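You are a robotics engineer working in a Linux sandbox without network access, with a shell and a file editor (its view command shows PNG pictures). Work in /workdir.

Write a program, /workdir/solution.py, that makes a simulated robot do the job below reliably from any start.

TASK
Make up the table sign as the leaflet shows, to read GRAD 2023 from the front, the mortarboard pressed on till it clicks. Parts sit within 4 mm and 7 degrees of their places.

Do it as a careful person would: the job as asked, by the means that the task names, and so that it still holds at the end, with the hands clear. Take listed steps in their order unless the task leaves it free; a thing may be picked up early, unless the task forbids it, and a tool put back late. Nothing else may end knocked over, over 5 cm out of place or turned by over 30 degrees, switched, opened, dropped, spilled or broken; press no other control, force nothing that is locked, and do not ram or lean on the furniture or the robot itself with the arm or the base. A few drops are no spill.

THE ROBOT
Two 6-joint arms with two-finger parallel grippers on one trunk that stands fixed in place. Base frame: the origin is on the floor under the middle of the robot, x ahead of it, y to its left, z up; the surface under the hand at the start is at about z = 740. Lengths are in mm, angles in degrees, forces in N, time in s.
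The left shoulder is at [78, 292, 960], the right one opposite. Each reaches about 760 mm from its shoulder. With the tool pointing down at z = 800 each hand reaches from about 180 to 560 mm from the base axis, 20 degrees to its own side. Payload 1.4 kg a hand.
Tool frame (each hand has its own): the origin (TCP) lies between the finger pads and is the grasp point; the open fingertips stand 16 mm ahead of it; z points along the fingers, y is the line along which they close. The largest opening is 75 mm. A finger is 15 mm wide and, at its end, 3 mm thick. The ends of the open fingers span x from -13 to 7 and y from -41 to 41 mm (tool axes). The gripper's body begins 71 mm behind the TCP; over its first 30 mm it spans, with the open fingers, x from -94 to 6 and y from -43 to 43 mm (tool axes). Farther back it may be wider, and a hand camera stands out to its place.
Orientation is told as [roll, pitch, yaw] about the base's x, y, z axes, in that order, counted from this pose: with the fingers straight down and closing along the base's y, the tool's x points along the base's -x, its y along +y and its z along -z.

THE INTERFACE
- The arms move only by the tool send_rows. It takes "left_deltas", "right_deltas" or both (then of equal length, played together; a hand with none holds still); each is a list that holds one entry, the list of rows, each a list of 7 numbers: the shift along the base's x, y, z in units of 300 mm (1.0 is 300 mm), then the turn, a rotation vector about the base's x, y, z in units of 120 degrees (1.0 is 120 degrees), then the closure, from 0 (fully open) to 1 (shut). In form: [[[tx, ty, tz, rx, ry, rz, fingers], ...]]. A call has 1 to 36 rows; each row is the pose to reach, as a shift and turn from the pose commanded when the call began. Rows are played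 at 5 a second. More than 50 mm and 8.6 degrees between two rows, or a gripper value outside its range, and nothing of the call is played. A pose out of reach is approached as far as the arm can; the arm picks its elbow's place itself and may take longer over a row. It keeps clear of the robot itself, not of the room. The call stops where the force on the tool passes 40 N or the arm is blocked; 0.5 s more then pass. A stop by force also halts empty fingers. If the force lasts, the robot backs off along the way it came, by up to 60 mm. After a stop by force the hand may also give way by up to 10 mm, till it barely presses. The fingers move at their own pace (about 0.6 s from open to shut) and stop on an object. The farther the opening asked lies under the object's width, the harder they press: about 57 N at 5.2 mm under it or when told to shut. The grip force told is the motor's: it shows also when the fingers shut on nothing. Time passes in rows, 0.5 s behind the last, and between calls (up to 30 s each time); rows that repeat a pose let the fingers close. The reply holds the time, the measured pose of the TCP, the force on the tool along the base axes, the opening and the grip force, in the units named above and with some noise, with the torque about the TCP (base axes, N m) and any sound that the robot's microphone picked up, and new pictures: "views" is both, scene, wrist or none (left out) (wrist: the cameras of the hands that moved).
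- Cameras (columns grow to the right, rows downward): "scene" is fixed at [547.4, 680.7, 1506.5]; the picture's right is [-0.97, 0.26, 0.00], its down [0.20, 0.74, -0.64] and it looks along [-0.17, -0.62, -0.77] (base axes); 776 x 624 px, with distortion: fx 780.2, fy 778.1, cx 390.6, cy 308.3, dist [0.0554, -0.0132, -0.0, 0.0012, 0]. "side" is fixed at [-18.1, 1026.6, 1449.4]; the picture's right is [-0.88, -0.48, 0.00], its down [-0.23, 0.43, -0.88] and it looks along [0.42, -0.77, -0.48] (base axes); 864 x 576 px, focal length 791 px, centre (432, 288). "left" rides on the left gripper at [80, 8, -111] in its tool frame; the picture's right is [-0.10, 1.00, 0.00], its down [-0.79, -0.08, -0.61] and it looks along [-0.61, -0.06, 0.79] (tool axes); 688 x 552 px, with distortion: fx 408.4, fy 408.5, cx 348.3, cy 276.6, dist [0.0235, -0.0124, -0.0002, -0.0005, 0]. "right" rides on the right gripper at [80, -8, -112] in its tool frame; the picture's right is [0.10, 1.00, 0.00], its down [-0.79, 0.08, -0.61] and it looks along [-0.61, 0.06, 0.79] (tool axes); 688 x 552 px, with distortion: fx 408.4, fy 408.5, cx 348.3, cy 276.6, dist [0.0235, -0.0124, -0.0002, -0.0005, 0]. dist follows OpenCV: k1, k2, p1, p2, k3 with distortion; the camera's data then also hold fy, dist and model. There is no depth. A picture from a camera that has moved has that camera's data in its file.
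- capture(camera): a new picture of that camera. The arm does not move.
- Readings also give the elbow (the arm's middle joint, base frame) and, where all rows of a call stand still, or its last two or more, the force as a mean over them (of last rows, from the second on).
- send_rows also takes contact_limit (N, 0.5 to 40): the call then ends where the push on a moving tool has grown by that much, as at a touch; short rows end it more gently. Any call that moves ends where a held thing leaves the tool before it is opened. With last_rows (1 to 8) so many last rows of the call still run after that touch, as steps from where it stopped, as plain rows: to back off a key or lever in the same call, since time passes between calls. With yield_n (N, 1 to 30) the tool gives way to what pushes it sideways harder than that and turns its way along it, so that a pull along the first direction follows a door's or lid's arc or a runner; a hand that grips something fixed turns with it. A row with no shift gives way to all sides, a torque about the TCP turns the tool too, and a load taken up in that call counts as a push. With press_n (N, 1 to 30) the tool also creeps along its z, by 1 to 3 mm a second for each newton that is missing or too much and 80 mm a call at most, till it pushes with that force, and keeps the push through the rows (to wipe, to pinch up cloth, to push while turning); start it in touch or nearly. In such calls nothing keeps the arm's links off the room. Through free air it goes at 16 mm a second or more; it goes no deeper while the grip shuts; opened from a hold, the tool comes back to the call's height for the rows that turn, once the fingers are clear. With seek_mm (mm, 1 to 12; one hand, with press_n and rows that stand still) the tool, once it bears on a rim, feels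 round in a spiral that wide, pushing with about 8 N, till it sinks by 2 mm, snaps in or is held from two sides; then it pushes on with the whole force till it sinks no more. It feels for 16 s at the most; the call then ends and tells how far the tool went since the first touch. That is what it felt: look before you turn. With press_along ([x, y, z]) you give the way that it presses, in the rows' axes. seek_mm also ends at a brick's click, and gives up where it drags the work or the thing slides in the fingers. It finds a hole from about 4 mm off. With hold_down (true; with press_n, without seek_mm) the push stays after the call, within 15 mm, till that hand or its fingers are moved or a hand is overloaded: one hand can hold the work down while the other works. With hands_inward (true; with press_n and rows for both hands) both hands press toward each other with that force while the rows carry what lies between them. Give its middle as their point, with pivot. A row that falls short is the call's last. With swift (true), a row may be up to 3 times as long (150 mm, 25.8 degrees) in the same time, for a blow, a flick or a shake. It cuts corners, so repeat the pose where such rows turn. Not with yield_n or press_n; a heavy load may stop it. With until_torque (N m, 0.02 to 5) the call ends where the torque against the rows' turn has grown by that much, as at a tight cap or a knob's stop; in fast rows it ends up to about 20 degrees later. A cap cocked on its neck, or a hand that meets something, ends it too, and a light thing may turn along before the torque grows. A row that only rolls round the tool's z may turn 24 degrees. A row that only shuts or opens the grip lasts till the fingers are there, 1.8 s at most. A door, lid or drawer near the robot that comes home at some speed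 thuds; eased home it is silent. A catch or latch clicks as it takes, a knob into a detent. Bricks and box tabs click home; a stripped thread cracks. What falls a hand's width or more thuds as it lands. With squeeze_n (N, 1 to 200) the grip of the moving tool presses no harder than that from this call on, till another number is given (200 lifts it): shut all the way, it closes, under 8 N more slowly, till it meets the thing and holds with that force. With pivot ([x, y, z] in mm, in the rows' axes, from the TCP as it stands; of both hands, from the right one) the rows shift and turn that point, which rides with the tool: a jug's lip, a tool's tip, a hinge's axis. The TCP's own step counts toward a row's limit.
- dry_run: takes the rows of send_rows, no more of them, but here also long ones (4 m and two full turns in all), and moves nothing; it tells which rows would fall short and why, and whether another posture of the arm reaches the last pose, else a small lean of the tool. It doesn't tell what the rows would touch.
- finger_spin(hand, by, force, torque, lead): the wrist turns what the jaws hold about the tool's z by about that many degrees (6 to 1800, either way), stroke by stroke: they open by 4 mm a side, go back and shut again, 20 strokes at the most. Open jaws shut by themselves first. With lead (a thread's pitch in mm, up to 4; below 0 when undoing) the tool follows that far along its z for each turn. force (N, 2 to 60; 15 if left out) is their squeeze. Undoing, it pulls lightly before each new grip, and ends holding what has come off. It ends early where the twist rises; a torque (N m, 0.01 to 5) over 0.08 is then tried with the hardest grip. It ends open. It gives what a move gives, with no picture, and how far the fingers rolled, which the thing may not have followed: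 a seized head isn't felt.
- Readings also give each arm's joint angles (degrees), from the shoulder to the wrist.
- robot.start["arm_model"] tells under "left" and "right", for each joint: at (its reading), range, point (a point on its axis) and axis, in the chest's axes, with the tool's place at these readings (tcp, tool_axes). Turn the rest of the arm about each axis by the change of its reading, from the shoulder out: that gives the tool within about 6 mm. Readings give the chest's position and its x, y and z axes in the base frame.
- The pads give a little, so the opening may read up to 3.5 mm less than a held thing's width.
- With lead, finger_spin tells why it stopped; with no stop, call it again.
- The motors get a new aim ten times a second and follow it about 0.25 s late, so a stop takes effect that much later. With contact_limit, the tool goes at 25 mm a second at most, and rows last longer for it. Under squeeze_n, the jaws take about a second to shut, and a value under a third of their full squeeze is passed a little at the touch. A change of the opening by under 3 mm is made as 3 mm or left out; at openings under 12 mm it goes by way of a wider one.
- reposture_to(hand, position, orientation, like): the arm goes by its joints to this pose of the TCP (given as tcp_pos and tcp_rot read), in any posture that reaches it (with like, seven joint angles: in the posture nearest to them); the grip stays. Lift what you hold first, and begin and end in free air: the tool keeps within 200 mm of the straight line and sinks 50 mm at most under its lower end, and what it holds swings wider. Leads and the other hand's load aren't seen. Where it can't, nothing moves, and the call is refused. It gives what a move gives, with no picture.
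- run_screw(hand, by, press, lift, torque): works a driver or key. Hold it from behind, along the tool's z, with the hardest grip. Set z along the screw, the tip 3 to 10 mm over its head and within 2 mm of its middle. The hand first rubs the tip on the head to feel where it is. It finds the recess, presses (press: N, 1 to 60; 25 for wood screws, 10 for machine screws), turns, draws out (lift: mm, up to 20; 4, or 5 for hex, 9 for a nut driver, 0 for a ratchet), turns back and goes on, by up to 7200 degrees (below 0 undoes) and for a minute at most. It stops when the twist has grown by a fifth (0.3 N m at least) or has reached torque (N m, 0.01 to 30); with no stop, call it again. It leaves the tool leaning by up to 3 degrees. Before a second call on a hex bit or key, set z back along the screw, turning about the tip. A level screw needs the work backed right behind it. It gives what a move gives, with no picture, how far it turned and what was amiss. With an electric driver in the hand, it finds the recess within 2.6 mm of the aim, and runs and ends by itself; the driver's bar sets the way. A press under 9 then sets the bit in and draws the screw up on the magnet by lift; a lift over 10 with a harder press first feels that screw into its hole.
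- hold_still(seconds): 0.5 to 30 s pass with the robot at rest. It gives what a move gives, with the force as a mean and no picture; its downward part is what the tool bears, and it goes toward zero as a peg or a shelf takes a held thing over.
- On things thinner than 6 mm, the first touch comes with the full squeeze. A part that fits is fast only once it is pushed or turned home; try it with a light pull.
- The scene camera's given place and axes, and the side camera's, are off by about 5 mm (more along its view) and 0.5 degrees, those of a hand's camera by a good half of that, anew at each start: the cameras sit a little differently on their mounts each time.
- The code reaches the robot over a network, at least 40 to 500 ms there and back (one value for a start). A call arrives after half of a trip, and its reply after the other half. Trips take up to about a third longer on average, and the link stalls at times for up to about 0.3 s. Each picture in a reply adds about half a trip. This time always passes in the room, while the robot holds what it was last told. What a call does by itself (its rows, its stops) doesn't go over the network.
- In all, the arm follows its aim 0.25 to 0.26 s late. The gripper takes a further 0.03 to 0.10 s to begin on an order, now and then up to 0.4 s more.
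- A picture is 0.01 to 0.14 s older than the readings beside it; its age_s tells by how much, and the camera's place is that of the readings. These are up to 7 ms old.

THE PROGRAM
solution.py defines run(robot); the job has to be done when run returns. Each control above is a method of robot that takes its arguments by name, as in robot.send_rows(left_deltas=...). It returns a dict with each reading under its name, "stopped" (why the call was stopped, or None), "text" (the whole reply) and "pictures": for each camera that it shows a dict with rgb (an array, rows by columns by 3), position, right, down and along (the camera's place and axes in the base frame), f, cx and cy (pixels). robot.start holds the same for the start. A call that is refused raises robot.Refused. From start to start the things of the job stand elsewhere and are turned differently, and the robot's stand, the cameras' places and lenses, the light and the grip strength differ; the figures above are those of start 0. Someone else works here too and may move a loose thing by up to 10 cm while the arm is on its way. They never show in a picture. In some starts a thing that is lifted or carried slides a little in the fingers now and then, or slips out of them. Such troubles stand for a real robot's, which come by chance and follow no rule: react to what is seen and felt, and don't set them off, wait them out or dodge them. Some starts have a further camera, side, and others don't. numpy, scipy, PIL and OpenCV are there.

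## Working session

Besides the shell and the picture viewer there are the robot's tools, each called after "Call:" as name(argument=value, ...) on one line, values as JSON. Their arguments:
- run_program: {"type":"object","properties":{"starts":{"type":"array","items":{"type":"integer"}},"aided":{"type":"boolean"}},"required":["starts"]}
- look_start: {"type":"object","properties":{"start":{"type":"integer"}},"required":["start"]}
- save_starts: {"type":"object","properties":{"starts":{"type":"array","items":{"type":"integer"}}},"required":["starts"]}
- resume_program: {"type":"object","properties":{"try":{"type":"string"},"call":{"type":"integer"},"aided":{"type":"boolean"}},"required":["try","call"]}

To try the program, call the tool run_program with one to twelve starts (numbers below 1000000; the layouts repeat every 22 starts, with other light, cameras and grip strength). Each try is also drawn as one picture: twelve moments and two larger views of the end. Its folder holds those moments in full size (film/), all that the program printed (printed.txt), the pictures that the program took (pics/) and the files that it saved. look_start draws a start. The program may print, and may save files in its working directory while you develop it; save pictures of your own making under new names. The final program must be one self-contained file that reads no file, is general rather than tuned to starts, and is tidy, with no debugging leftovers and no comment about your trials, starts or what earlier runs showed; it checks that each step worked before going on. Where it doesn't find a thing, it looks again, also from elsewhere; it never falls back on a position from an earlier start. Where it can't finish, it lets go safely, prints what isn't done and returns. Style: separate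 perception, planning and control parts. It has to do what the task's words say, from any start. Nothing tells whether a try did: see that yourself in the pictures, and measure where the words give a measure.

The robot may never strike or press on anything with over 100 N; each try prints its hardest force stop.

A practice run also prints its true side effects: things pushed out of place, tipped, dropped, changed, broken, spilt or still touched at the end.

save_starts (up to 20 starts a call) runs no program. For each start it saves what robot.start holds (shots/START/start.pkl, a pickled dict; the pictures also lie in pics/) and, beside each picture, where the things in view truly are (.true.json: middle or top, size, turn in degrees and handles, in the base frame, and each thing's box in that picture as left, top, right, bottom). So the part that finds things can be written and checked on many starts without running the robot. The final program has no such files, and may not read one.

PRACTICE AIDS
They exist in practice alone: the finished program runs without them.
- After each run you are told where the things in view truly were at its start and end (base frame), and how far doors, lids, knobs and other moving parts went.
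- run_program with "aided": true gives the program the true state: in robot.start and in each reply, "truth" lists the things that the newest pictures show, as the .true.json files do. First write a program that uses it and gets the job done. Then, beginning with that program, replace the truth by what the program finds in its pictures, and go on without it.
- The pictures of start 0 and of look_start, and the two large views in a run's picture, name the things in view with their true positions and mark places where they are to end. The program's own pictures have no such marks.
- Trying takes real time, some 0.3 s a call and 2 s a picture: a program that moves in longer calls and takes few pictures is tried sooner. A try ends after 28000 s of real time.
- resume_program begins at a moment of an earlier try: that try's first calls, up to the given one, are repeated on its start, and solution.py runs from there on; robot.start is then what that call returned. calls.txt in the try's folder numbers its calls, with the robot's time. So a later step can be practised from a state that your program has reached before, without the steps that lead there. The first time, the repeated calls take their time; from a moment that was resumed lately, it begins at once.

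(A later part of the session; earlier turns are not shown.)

View /workdir/runs/026_start206/film.png

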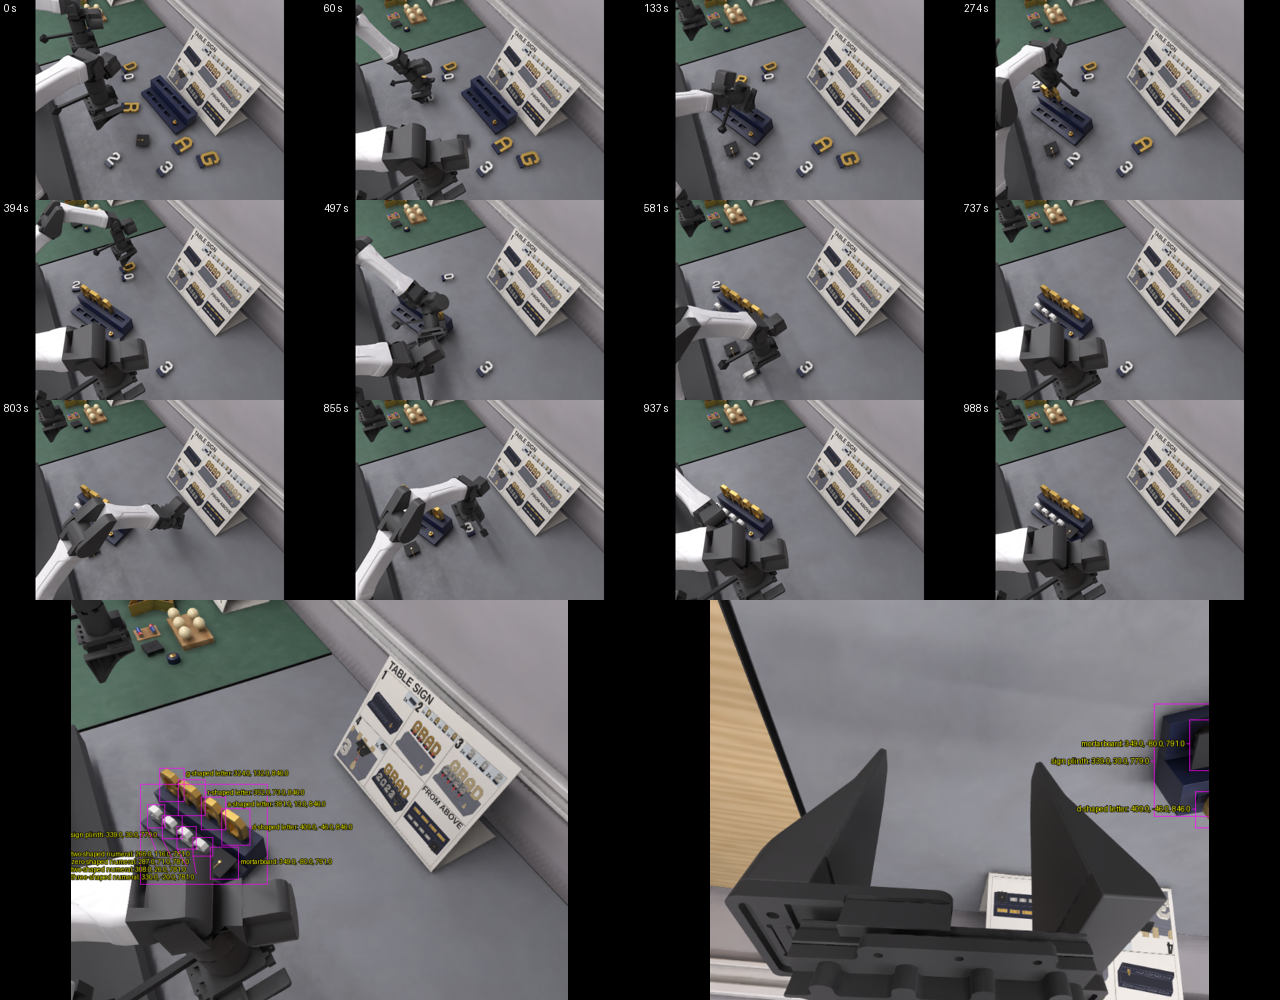

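```bash
cd /workdir; cp -r src /tmp/src_026; cat src/a_geometry.py src/b_shapes.py src/c_robot.py
```

```text
"""Make up the GRAD 2023 table sign.

The plinth is slid round to face the robot. Each character is picked up by its foot, passed
to the other hand, which takes it by its faces, and stood in its slot. The mortarboard is set
on its peg and pressed home. Every reach is guided by the hand cameras.

Lengths are in mm, angles in degrees, and a pose is a 4 x 4 matrix in the base frame.
"""
import collections
import functools
import itertools

import cv2
import numpy as np
from scipy import ndimage
from scipy.sparse import csgraph
from scipy.spatial.transform import Rotation

# ======================================================================================
# Geometry
# ======================================================================================

HANDS = ("left", "right")
CAMERAS = ("scene", *HANDS)
TABLE_Z = 740.0
RAD = np.pi / 180
X, Y, Z = np.eye(3)


def other(hand):
    return "right" if hand == "left" else "left"


def side_of(hand):
    return 1.0 if hand == "left" else -1.0


def wrap(angle):
    return (angle + 180.0) % 360.0 - 180.0


def unit(v):
    return v / np.maximum(np.linalg.norm(v, axis=-1, keepdims=True), 1e-9)


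def pose(rotation=None, position=(0.0, 0.0, 0.0)):
    T = np.eye(4)
    if rotation is not None:
        T[:3, :3] = rotation
    T[:3, 3] = position
    return T


def shift(x=0.0, y=0.0, z=0.0):
    return pose(None, (x, y, z))


def turn(vector):
    """The pose that turns by a rotation vector."""
    return pose(cv2.Rodrigues(np.asarray(vector, float) * RAD)[0])


def axis_turn(axis, angle):
    """The pose that turns about a base axis; an array of angles gives a stack of poses."""
    angle = np.asarray(angle, float) * RAD
    T = np.tile(np.eye(4), angle.shape + (1, 1))
    i, j = (axis + 1) % 3, (axis + 2) % 3
    T[..., i, i] = T[..., j, j] = np.cos(angle)
    T[..., j, i] = np.sin(angle)
    T[..., i, j] = -T[..., j, i]
    return T


def rot_x(angle):
    return axis_turn(0, angle)


def rot_y(angle):
    return axis_turn(1, angle)


def rot_z(angle):
    return axis_turn(2, angle)


def inverse(T):
    return np.linalg.inv(T)


def apply(T, points):
    """Points moved by a pose, or by each of a stack of poses."""
    offset = T[:3, 3] if T.ndim == 2 else T[:, None, :3, 3]
    return points @ np.swapaxes(T[..., :3, :3], -1, -2) + offset


def rotation_vector(R):
    return Rotation.from_matrix(R[:3, :3]).as_rotvec() / RAD


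def nudged(T, step):
    """T shifted by step[:3] and turned about its own origin by step[3:], in the outer axes."""
    return pose(turn(step[3:])[:3, :3] @ T[:3, :3], T[:3, 3] + step[:3])


def difference(T, start):
    """The step for which nudged(start, step) is T."""
    return np.r_[T[:3, 3] - start[:3, 3], rotation_vector(T[:3, :3] @ start[:3, :3].T)]


def apart(T, start):
    """The distance and the angle between two poses."""
    step = difference(T, start)
    return np.linalg.norm(step[:3]), np.linalg.norm(step[3:])


def is_near(T, start, distance, angle):
    return bool(np.all(np.less(apart(T, start), (distance, angle))))


def between(start, end, share):
    return nudged(start, share * difference(end, start))


def heading(v):
    return np.arctan2(v[1], v[0]) / RAD


def cross_matrix(v):
    return np.array([[0, -v[2], v[1]], [v[2], 0, -v[0]], [-v[1], v[0], 0.0]])


def lever(offset):
    """Maps a step about one point to the same step about a point that lies offset from it."""
    A = np.eye(6)
    A[:3, 3:] = -cross_matrix(offset) * RAD
    return A


def in_axes(T):
    """Maps a step given in the axes of T to the outer axes."""
    return np.kron(np.eye(2), T[:3, :3])


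def box_distance(points, low, high):
    gap = np.maximum(np.asarray(low) - points, points - np.asarray(high))
    return np.linalg.norm(np.maximum(gap, 0), axis=-1) + np.minimum(gap.max(axis=-1), 0)


def cylinder_distance(points, centre, radius, low, high):
    """Distance to a cylinder that stands along z."""
    radial = np.hypot(points[..., 0] - centre[0], points[..., 1] - centre[1])
    return box_distance(np.stack([radial, points[..., 2]], -1), (-radius, low), (radius, high))


def rod_distance(points, start, end, radius):
    axis = np.subtract(end, start)
    share = np.clip((points - start) @ axis / max(axis @ axis, 1e-9), 0, 1)
    return np.linalg.norm(points - start - share[..., None] * axis, axis=-1) - radius


def lattice(low, high, step):
    """Points that fill a box from corner to corner, at most a step apart."""
    axes = [np.linspace(a, b, int(np.ceil((b - a) / step)) + 1) for a, b in zip(low, high)]
    return np.stack(np.meshgrid(*axes, indexing="ij"), -1).reshape(-1, len(axes))


def shell(low, high, step):
    """The points of a lattice that lie on the faces of its box."""
    points = lattice(low, high, step)
    return points[box_distance(points, low, high) > -1e-6]


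def circle(centre, radius, corners=20):
    angles = np.arange(corners) * 2 * np.pi / corners
    return np.c_[np.cos(angles), np.sin(angles)] * radius + centre


def rectangle(x0, y0, x1, y1):
    return np.array([(x0, y0), (x1, y0), (x1, y1), (x0, y1)], float)


# ======================================================================================
# Models: the parts of the kit
# ======================================================================================

GOLD, WHITE, NAVY, BLACK = range(4)
CREASE, FOLD, SMOOTH = range(3)

FOOT = 15.0
HALF_THICKNESS = 8.0
LOWER_TIER, UPPER_TIER = 24.0, 78.0
PEG = (104.0, -36.0)
POST_TOP, PIN_TOP = 40.0, 53.5
BOARD, BOARD_LOW, BOARD_TOP, BUTTON_TOP, CROWN = 27.0, 18.0, 22.0, 23.5, 18.0

# Outlines over the foot, seen from the front, with the matter on their left.
OUTLINES = {
    "G": [[(-14.5, 15), (14.5, 15), (26, 26.8), (26, 53.4), (-2.8, 53.4), (-2.8, 41.3),
           (14, 41.3), (14, 31.6), (9.5, 27), (-9.5, 27), (-14, 31.6), (-14, 70.4), (-9.3, 75),
           (9.3, 75), (14, 70.4), (14, 60.5), (26, 60.5), (26, 75.1), (14.5, 87), (-14.5, 87),
           (-26, 75.1), (-26, 26.8)]],
    "R": [[(-26, 15), (-14, 15), (-14, 43.8), (5.7, 43.8), (14, 36.2), (14, 15), (26, 15),
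           (26, 41.6), (18.9, 48.1), (26, 54.6), (26, 75.2), (14.6, 87), (-26, 87)],
          [(-14, 55.8), (-14, 75), (9.5, 75), (14, 70.1), (14, 59.6), (9.9, 55.8)]],
    "A": [[(-26, 15), (-14, 15), (-14, 40.2), (14, 40.2), (14, 15), (26, 15), (26, 70.1),
           (10.7, 87), (-10.7, 87), (-26, 70.1)],
          [(-14, 52.2), (-14, 65.6), (-5.4, 75), (5.4, 75), (14, 65.6), (14, 52.2)]],
    "D": [[(-26, 15), (10.5, 15), (26, 30.5), (26, 71.5), (10.5, 87), (-26, 87)],
          [(-14, 27), (-14, 75), (5.6, 75), (14, 66.6), (14, 35.4), (5.6, 27)]],
    "2": [[(-18, 15), (18, 15), (18, 24), (-9, 24), (-9, 27.6), (18, 43.2), (18, 56.6), (10, 65),
           (-10, 65), (-18, 56.6), (-18, 47.8), (-9, 47.8), (-9, 53.1), (-6.1, 56), (6.1, 56),
           (9, 53.1), (9, 48.4), (-18, 32.8)]],
    "0": [[(-10, 15), (10, 15), (18, 23.5), (18, 56.5), (10, 65), (-10, 65), (-18, 56.5),
           (-18, 23.5)],
          [(-9, 27), (-9, 53), (-6.1, 56), (6.1, 56), (9, 53), (9, 27), (6.1, 24), (-6.1, 24)]],
    "3": [[(-10, 15), (10, 15), (18, 23.5), (18, 37), (15, 40), (18, 43), (18, 56.5), (10, 65),
           (-10, 65), (-18, 56.5), (-18, 49.5), (-9, 49.5), (-9, 53.1), (-6.1, 56), (6.1, 56),
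           (9, 53.1), (9, 47.1), (6, 44.5), (-6, 44.5), (-6, 35.5), (6, 35.5), (9, 33), (9, 27),
           (6.1, 24), (-6.1, 24), (-9, 27), (-9, 30.5), (-18, 30.5), (-18, 23.5)]],
}

# The drawings and titles on the leaflet: their corners on the sheet, and how dark they are.
PRINT = [((75, 167), (195, 215), 1.3), ((-52, 150), (52, 233), 0.55), ((-195, 150), (-77, 215), 0.5),
         ((78, 8), (202, 102), 0.6), ((-53, 76), (47, 106), 0.6), ((-58, 30), (60, 76), 1.1),
         ((-195, 38), (-76, 88), 1.1), ((40, 275), (198, 295), 0.5), ((-198, 120), (-72, 135), 0.4)]

# The leaflet's steps in their order: the kind of part, and its seat in the plinth's frame.
# That frame lies under the plinth's middle; x runs along the rows and y to the back.
SEATS = ([(kind, shift(-99 + 66 * i, 30, UPPER_TIER - FOOT)) for i, kind in enumerate("GRAD")]
         + [(kind, shift(-109 + 50 * i, -30, LOWER_TIER - FOOT)) for i, kind in enumerate("2023")]
         + [("cap", shift(*PEG, POST_TOP))])
KINDS = [kind for kind, _ in SEATS]


class Shape:
    """A rigid body: its edges, its distance function, its paint and the ways it can rest.

    An edge is a row of two ends, the normals of its two faces, its kind and its rounding.
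    In a full turn about its z, its edges look alike so many times.
    """

    def __init__(self, low, high, distance, edges=(), paint=None, rests=(np.eye(4),), likes=1):
        self.low, self.high = np.array(low, float), np.array(high, float)
        self.centre = (self.low + self.high) / 2
        self.radius = np.linalg.norm(self.high - self.centre)
        self.distance, self.edges, self.paint, self.rests = distance, np.array(edges), paint, rests
        self.symmetries = rot_z(np.arange(likes) * 360 / likes)

    def grain(self):
        return max(2.0, self.radius / 35)

    def surface(self):
        """Points all over the body, with their normals."""
        points = lattice(self.low - 0.3, self.high + 0.3, 0.7 * self.grain)
        gap = self.distance(points)
        near = abs(gap) < 0.4 * self.grain
        points, gap = points[near], gap[near]
        normals = unit(np.stack([self.distance(points + 0.3 * axis)
                                 - self.distance(points - 0.3 * axis) for axis in (X, Y, Z)], 1))
        return points - gap[:, None] * normals, normals

    def paints(self):
        return self.paint(self.surface[0])

    def hull(self):
        return shell(self.low, self.high, self.radius / 4)

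    def resting(self, turned, x=0.0, y=0.0):
        """The pose, turned as given, in which the body lies on the table with its middle at x, y."""
        T = pose(turned[:3, :3])
        middle = apply(T, self.centre)
        return shift(x - middle[0], y - middle[1], TABLE_Z - apply(T, self.hull)[:, 2].min()) @ T


def prism_edges(outline, low, high, rounding=0.0, smooth=False, ends=(-1, 1)):
    """The edges of an outline that is drawn out along z."""
    edges = []
    sides = np.roll(outline, -1, 0) - outline
    normals = np.c_[unit(sides[:, ::-1] * (1, -1)), np.zeros(len(sides))]
    for i, (corner, side) in enumerate(zip(outline, sides)):
        for end in ends:
            z = low if end < 0 else high
            edges.append(np.r_[corner, z, corner + side, z, end * Z, normals[i], CREASE, rounding])
        convex = np.cross(normals[i - 1], normals[i])[2] > 0
        kind = SMOOTH if smooth else CREASE if convex else FOLD
        edges.append(np.r_[corner, low, corner, high, normals[i - 1], normals[i], kind,
                           rounding * (kind == CREASE)])
    return edges


def turned_edges(T, edges):
    edges = np.array(edges)
    vectors = edges[:, :12].reshape(-1, 3) @ T[:3, :3].T
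    return list(np.c_[vectors.reshape(-1, 12), edges[:, 12:]])


def character_shape(kind, rounding=0.3):
    """A letter or numeral that stands on its foot at the origin and faces -y."""
    outlines = [np.array(outline, float) for outline in OUTLINES[kind]]
    half, height = outlines[0].max(0)
    foot = np.array([(1.5 - half, 0), (half - 1.5, 0), (half, 1.5), (half, FOOT), (-half, FOOT),
                     (-half, 1.5)])
    edges = [edge for outline in outlines + [foot]
             for edge in prism_edges(outline, -HALF_THICKNESS, HALF_THICKNESS, rounding)]

    margin, scale = np.array([60.0, 40.0]), 4
    face = np.zeros((170 * scale, 120 * scale), np.uint8)
    for polygons in (outlines, [foot]):
        cv2.fillPoly(face, [np.round((p + margin) * scale).astype(np.int32) for p in polygons], 1)
    field = (ndimage.distance_transform_edt(1 - face) - ndimage.distance_transform_edt(face)
             + face) / scale

    def distance(points):
        cells = (points[..., [2, 0]] + margin[::-1]) * scale
        across = ndimage.map_coordinates(field, np.moveaxis(cells, -1, 0), order=1, mode="nearest")
        through = abs(points[..., 1]) - HALF_THICKNESS
        return (np.hypot(np.maximum(across, 0), np.maximum(through, 0))
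                + np.minimum(np.maximum(across, through), 0))

    colour = GOLD if kind.isalpha() else WHITE
    rests = (rot_x(-90), rot_x(90), np.eye(4), rot_y(90), rot_y(-90), rot_y(180))
    return Shape((-half, -HALF_THICKNESS, 0), (half, HALF_THICKNESS, height), distance,
                 turned_edges(rot_x(90), edges),
                 lambda points: np.where(points[:, 2] < FOOT + 0.1, NAVY, colour), rests,
                 2 if kind in "A0" else 1)


def cap_shape():
    """The mortarboard, standing on its crown with the tassel toward -y."""
    edges = (prism_edges(rectangle(-BOARD, -BOARD, BOARD, BOARD), BOARD_LOW, BOARD_TOP, 0.9)
             + prism_edges(circle((0, 0), CROWN), 0, BOARD_LOW, smooth=True, ends=(-1,))
             + prism_edges(circle((0, 0), 4.0, 10), BOARD_TOP, BUTTON_TOP, smooth=True, ends=(1,)))
    cord = [((0, -4, 22.5), (0, -28, 22.5), 0.9), ((0, -28.5, 14), (0, -28.5, 6), 2.5)]

    def trim(points):
        return np.minimum.reduce([cylinder_distance(points, (0, 0), 4.0, BOARD_TOP, BUTTON_TOP)]
                                 + [rod_distance(points, *rod) for rod in cord])

    def distance(points):
        board = box_distance(points, (-BOARD, -BOARD, BOARD_LOW), (BOARD, BOARD, BOARD_TOP))
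        return np.minimum.reduce([board, cylinder_distance(points, (0, 0), CROWN, 0, BOARD_TOP),
                                  trim(points)])

    return Shape((-BOARD, -BOARD - 4, 0), (BOARD, BOARD + 4, BUTTON_TOP), distance, edges,
                 lambda points: np.where(trim(points) < 0.3, GOLD, BLACK), (np.eye(4), rot_x(180)), 4)


def plinth_shape(rounding=0.6):
    """The stepped plinth with its eight slots and its peg."""
    profile = np.array([(-60, 2), (60, 2), (60, UPPER_TIER), (0, UPPER_TIER), (0, LOWER_TIER),
                        (-60, LOWER_TIER)], float)
    edges = turned_edges(pose(np.c_[Y, Z, X]), prism_edges(profile, -145, 145, rounding))
    edges += prism_edges(circle(PEG, 9), LOWER_TIER, POST_TOP, smooth=True)
    edges += prism_edges(circle(PEG, 5, 12), POST_TOP, PIN_TOP - 2, smooth=True, ends=())
    slots = []
    for kind, seat in SEATS[:8]:
        size = np.array([max(OUTLINES[kind][0])[0] + 0.3, HALF_THICKNESS + 0.3])
        middle, floor = seat[:2, 3], seat[2, 3]
        slots.append((np.r_[middle - size, floor], np.r_[middle + size, floor + FOOT + 5]))
        for inward, a, b in zip((Y, -X, -Y, X), range(4), (1, 2, 3, 0)):
            slope = unit(inward + Z)
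            for grow, z, faces, kind in ((1, FOOT, (Z, slope), CREASE), (0, 0, (Z, inward), FOLD),
                                         (0, FOOT - 1, (slope, inward), CREASE)):
                corners = rectangle(*(middle - size - grow), *(middle + size + grow))
                edges.append(np.r_[corners[a], floor + z, corners[b], floor + z, *faces, kind, 0])
    lows, highs = np.array(slots).transpose(1, 0, 2)

    def peg(points):
        return np.minimum(cylinder_distance(points, PEG, 9, LOWER_TIER, POST_TOP),
                          cylinder_distance(points, PEG, 4.8, LOWER_TIER, PIN_TOP))

    def distance(points):
        gap = np.minimum(box_distance(points, (-145, -60, 2), (145, 60, LOWER_TIER)),
                         box_distance(points, (-145, 0, 2), (145, 60, UPPER_TIER)))
        near = gap < 9
        gap[near] = np.maximum(gap[near], -box_distance(points[near, None], lows, highs).min(-1))
        return np.minimum(gap, peg(points))

    return Shape((-145, -60, 0), (145, 60, UPPER_TIER), distance, edges,
                 lambda points: np.where(peg(points) < 0.5, GOLD, NAVY))


def leaflet_shape():
    """The leaflet's stand: its lower edge lies along y, and it leans back toward +x."""
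    def distance(points):
        board = box_distance(apply(rot_y(-30), points), (0, -210, 0), (2, 210, 297))
        return np.minimum(board, box_distance(points, (0, -210, 0), (190, 210, 2)))

    return Shape((0, -210, 0), (190, 210, 260), distance)


@functools.lru_cache(None)
def shape_of(kind):
    makers = {"plinth": plinth_shape, "cap": cap_shape, "leaflet": leaflet_shape}
    return makers[kind]() if kind in makers else character_shape(kind)


@functools.lru_cache(None)
def sign_shape(steps):
    """The plinth with the parts of these steps in their seats, as one body."""
    plinth = shape_of("plinth")
    bodies = [(plinth, np.eye(4))] + [(shape_of(KINDS[step]), SEATS[step][1]) for step in steps]

    def gaps(points):
        return np.array([shape.distance(apply(inverse(T), points)) for shape, T in bodies])

    def paint(points):
        paints = [shape.paint(apply(inverse(T), points)) for shape, T in bodies]
        return np.choose(gaps(points).argmin(0), paints)

    high = np.max([apply(T, shape.high) for shape, T in bodies], 0)
    return Shape(plinth.low, high, lambda points: gaps(points).min(0), plinth.edges, paint)


# ======================================================================================
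# Models: the arms and their grippers
# ======================================================================================

DOWN = pose(np.diag([-1.0, 1.0, -1.0]))
FULL_OPENING = 75.0
JOINT_RANGE = np.array([(-148, 173), (-88, 118), (2, 175), (-88, 88), (2, 178), (-118, 118)], float)
PLAY = np.array([0.15, 0.05, 0, 0, 0, 0])
# How stiffly each joint follows its aim, in N m a radian.
STIFFNESS = np.array([80.0, 80.0, 80.0, 10.0, 10.0, 10.0])
UPPER_ARM, FOREARM, WRIST_LINK = 264.0, (245.0, 0.0, 60.0), 74.0
WRIST_TO_TOOL = np.array([44.0, 0.0, 166.3])

# A finger from its root to its tip: z, its thickness there, and the x of its back edge.
FINGER = np.array([(-66, 25, -94), (-53, 25, -94), (-40, 19.5, -60), (-28, 14.3, -42),
                   (-12, 7.4, -30), (3.5, 4.7, -19), (16, 2.5, -7)], float)
FINGER_FRONT = 7.0
PALM = ((-94, -43, -101), (6, 43, -66))
# The gripper's motor, the camera's stalk and the camera: two ends and a radius each.
GRIPPER_RODS = [((-44, 0, -110), (-44, 0, -166), 32), ((-20, 0, -125), (85, 0, -122), 10),
                ((87, -8, -120), (87, 8, -120), 17)]
# The arm: the link frame, two ends in that frame and a radius for each rod.
ARM_RODS = [(0, (0, 0, 0), (0, 0, UPPER_ARM), 42), (1, (0, 0, -5), (20, 0, 50), 52),
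            (1, (20, 0, 60), FOREARM, 36), (2, (0, 0, 0), (0, 0, -WRIST_LINK), 44),
            (2, (0, 0, -WRIST_LINK), (72, 0, -WRIST_LINK), 42)]


def link_frames(hand, q):
    """The poses of shoulder, elbow, forearm's end, wrist and tool at these joint angles."""
    s = side_of(hand)
    q = np.moveaxis(np.asarray(q, float), -1, 0)
    shoulder = shift(60, 300 * s, 960) @ rot_z(-s * q[0]) @ shift(20) @ rot_y(q[1])
    elbow = shoulder @ shift(z=UPPER_ARM) @ rot_y(q[2] - 90)
    end = elbow @ shift(*FOREARM) @ rot_y(q[3] - 90)
    wrist = end @ shift(z=-WRIST_LINK) @ rot_x(s * (q[4] - 90)) @ rot_z(s * q[5]) @ DOWN
    return np.stack([shoulder, elbow, end, wrist, wrist @ shift(*WRIST_TO_TOOL)])


def tool_pose(hand, q):
    return link_frames(hand, q)[-1]


def joint_angles(hand, T):
    """The joint angles, elbow up, for a tool pose or a stack of them; NaN where out of reach."""
    s = side_of(hand)
    wrist = T[..., :3, 3] - T[..., :3, :3] @ WRIST_TO_TOOL - (60, 300 * s, 960)
    swing = np.arctan2(wrist[..., 1], wrist[..., 0]) / RAD
    M = rot_z(-swing) @ T @ DOWN
    pitch = np.arctan2(M[..., 0, 2], M[..., 2, 2])
    out = np.hypot(wrist[..., 0], wrist[..., 1]) - 20 + WRIST_LINK * np.sin(pitch)
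    up = wrist[..., 2] + WRIST_LINK * np.cos(pitch)
    fore = np.linalg.norm(FOREARM)
    cosine = (out ** 2 + up ** 2 - UPPER_ARM ** 2 - fore ** 2) / (2 * UPPER_ARM * fore)
    bend = np.arccos(np.where(abs(cosine) <= 1, cosine, np.nan))
    lean = np.arctan2(out, up) - np.arctan2(fore * np.sin(bend), UPPER_ARM + fore * cosine)
    elbow = bend + np.arctan2(FOREARM[2], FOREARM[0])
    return np.stack([-s * swing, lean / RAD, elbow / RAD, wrap((pitch - lean - elbow) / RAD + 180),
                     90 - s * np.arcsin(np.clip(M[..., 1, 2], -1, 1)) / RAD,
                     s * np.arctan2(M[..., 1, 0], M[..., 1, 1]) / RAD], -1)


def joint_room(q):
    """How many degrees the joints are from their limits and from a straight elbow."""
    room = np.minimum(q - JOINT_RANGE[:, 0], JOINT_RANGE[:, 1] - q)
    room[..., 2] = np.minimum(room[..., 2], (q[..., 2] - 25) / 2)
    room[..., 4] -= 15
    return np.nan_to_num(room.min(-1), nan=-90.0)


def tool_jacobian(hand, q):
    """The tool's step for one degree of each joint."""
    poses = tool_pose(hand, q + np.vstack([np.zeros(6), 0.01 * np.eye(6)]))
    return np.stack([difference(T, poses[0]) for T in poses[1:]], 1) / 0.01


def joint_leads(hand, q, point, force):
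    """How far the soft joints have to aim beyond q to exert a force at a point of the tool."""
    levers = (lever(tool_pose(hand, q)[:3, :3] @ point) @ tool_jacobian(hand, q))[:3] / RAD / 1000
    return force @ levers / STIFFNESS / RAD


def gravity_levers(hand, q):
    """How far the gripper's weight rises with each joint, in units of 200 mm a radian."""
    moved = np.asarray(q)[..., None, :] + np.vstack([np.zeros(6), np.eye(6)])
    height = (tool_pose(hand, moved) @ (-40, 0, -110, 1))[..., 2]
    return (height[..., 1:] - height[..., :1]) / RAD / 200


def gripper_shape(opening):
    def distance(points):
        x, y, z = np.moveaxis(points, -1, 0)
        out = abs(y) - opening / 2
        thickness, back = (np.interp(z, FINGER[:, 0], FINGER[:, i]) for i in (1, 2))
        gaps = np.stack([np.maximum(-out, 0.92 * (out - thickness)),
                         np.maximum(x - FINGER_FRONT, 0.7 * (back - x)),
                         np.maximum(z - FINGER[-1, 0], FINGER[0, 0] - z)], -1)
        fingers = np.linalg.norm(np.maximum(gaps, 0), axis=-1) + np.minimum(gaps.max(-1), 0)
        return np.minimum.reduce([fingers, box_distance(points, *PALM)]
                                 + [rod_distance(points, *rod) for rod in GRIPPER_RODS])

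    return Shape((-94, -63, -200), (105, 63, 16), distance)


@functools.lru_cache(None)
def gripper_balls(opening):
    """Balls that cover a gripper, as rows of centre and radius; the fingers' come first."""
    balls = []
    for z in (16, 10, 3.5, -4, -12, -20, -28, -40, -53, -66):
        thickness, back = (np.interp(z, FINGER[:, 0], FINGER[:, i]) for i in (1, 2))
        for x in lattice([back], [FINGER_FRONT], 12 if z > -30 else 25)[:, 0]:
            balls += [(x, sign * (opening / 2 + out), z, 0)
                      for sign in (-1, 1) for out in (0, thickness)]
    balls += [(*point, 0) for point in shell(*PALM, 26)]
    for start, end, radius in GRIPPER_RODS:
        count = int(np.linalg.norm(np.subtract(end, start)) / radius) + 2
        balls += [(*point, radius) for point in np.linspace(start, end, count)]
    return np.array(balls, float)


def finger_outline(hand, opening):
    """The straight pieces of the fingers' outline as their own camera sees it."""
    half, front = opening / 2, 6.6
    lines = []
    for sign, root in ((-1, [(25.1, -53.4), (25.1, -61.5)]), (1, [(21.6, -46)])):
        outer = [(front, sign * (half + out), z) for out, z in [(2.5, 16), (7.4, -11.7)] + root]
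        inner = [(x, sign * (half + 0.7), z) for x, z in ((-6.5, 17.3), (-19, 3.5), (-38.6, -28))]
        lines += list(zip(outer, outer[1:])) + list(zip(inner, inner[1:]))
    lines.append(((front - 2, -half - 25.1, -61.5), (front - 25, -half - 25.1, -61.5)))
    lines.append(((front, half - 30, -63.4), (front, half - 12, -63.4)))
    return np.array(lines) * (1, side_of(hand), 1)


def gripper_screens(hand, opening):
    """Sets of points whose convex hulls hide what the gripper hides from its own camera."""
    half = opening / 2
    screens = [shell((-94, -46, -85), (8, 46, -67), 20),
               shell((-30, half - 38, -72), (7, half + 26, -63), 20)]
    for sign in (-1, 1):
        for pair in zip(FINGER, FINGER[1:]):
            screens.append([(x, sign * (half + out), z) for z, thickness, back in pair
                            for x in (FINGER_FRONT, back) for out in (0, thickness)])
    return [np.array(screen) * (1, side_of(hand), 1) for screen in screens]


class Arm:
    """An arm's last readings, and what is known of the way they differ from the truth."""

    def __init__(self, hand):
        self.hand = hand
        self.offsets = np.zeros(6)
        self.flex = np.array([0, -0.22, -0.07, -0.7, -1.05, 0])
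        self.base = shift(450, 0, TABLE_Z)
        self.wander = np.zeros(6)
        self.play = np.zeros(6)
        self.q = self.read = self.opening = self.force = None

    def take(self, reply):
        turned = Rotation.from_euler("xyz", reply[self.hand + "_tcp_rot"], degrees=True)
        self.read = pose(turned.as_matrix(), reply[self.hand + "_tcp_pos"]) @ DOWN
        told = np.delete(reply[self.hand + "_joint angles"], 2)
        exact = joint_angles(self.hand, self.read)
        q = exact if np.all(abs(exact - told) < 1) else told
        if self.q is not None:
            self.play = np.clip(self.play - (q - self.q), -PLAY, PLAY)
        self.q = q
        self.opening = reply[self.hand + "_width"]
        self.force = np.array(reply[self.hand + "_force"])

    @property
    def stand(self):
        return self.base @ shift(-450, 0, -TABLE_Z)

    def slack(self, q):
        return self.offsets + self.flex * gravity_levers(self.hand, q)

    def frames(self, q):
        """The true link frames at these joint readings."""
        return self.stand @ link_frames(self.hand, q + self.slack(q))

    def angles(self, T):
        """The joint readings at which the tool truly has this pose, or these poses."""
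        q = joint_angles(self.hand, inverse(self.stand) @ T)
        return q - self.slack(q - self.offsets)

    @property
    def pose(self):
        """The true pose of the tool now."""
        true = self.stand @ tool_pose(self.hand, self.q + self.slack(self.q) + self.play)
        return nudged(true @ inverse(tool_pose(self.hand, self.q)) @ self.read, self.wander)

    def bodies(self, q=None):
        """The gripper and the links as shapes with their poses, now or at some joint readings."""
        frames = self.frames(self.q if q is None else q)
        rods = [(apply(frames[link], np.array(ends)), radius) for link, *ends, radius in ARM_RODS]
        ends = np.vstack([ends for ends, _ in rods])

        def distance(points):
            return np.minimum.reduce([rod_distance(points, *ends, radius) for ends, radius in rods])

        return [(gripper_shape(self.opening), self.pose if q is None else frames[-1]),
                (Shape(ends.min(0) - 52, ends.max(0) + 52, distance), np.eye(4))]
```

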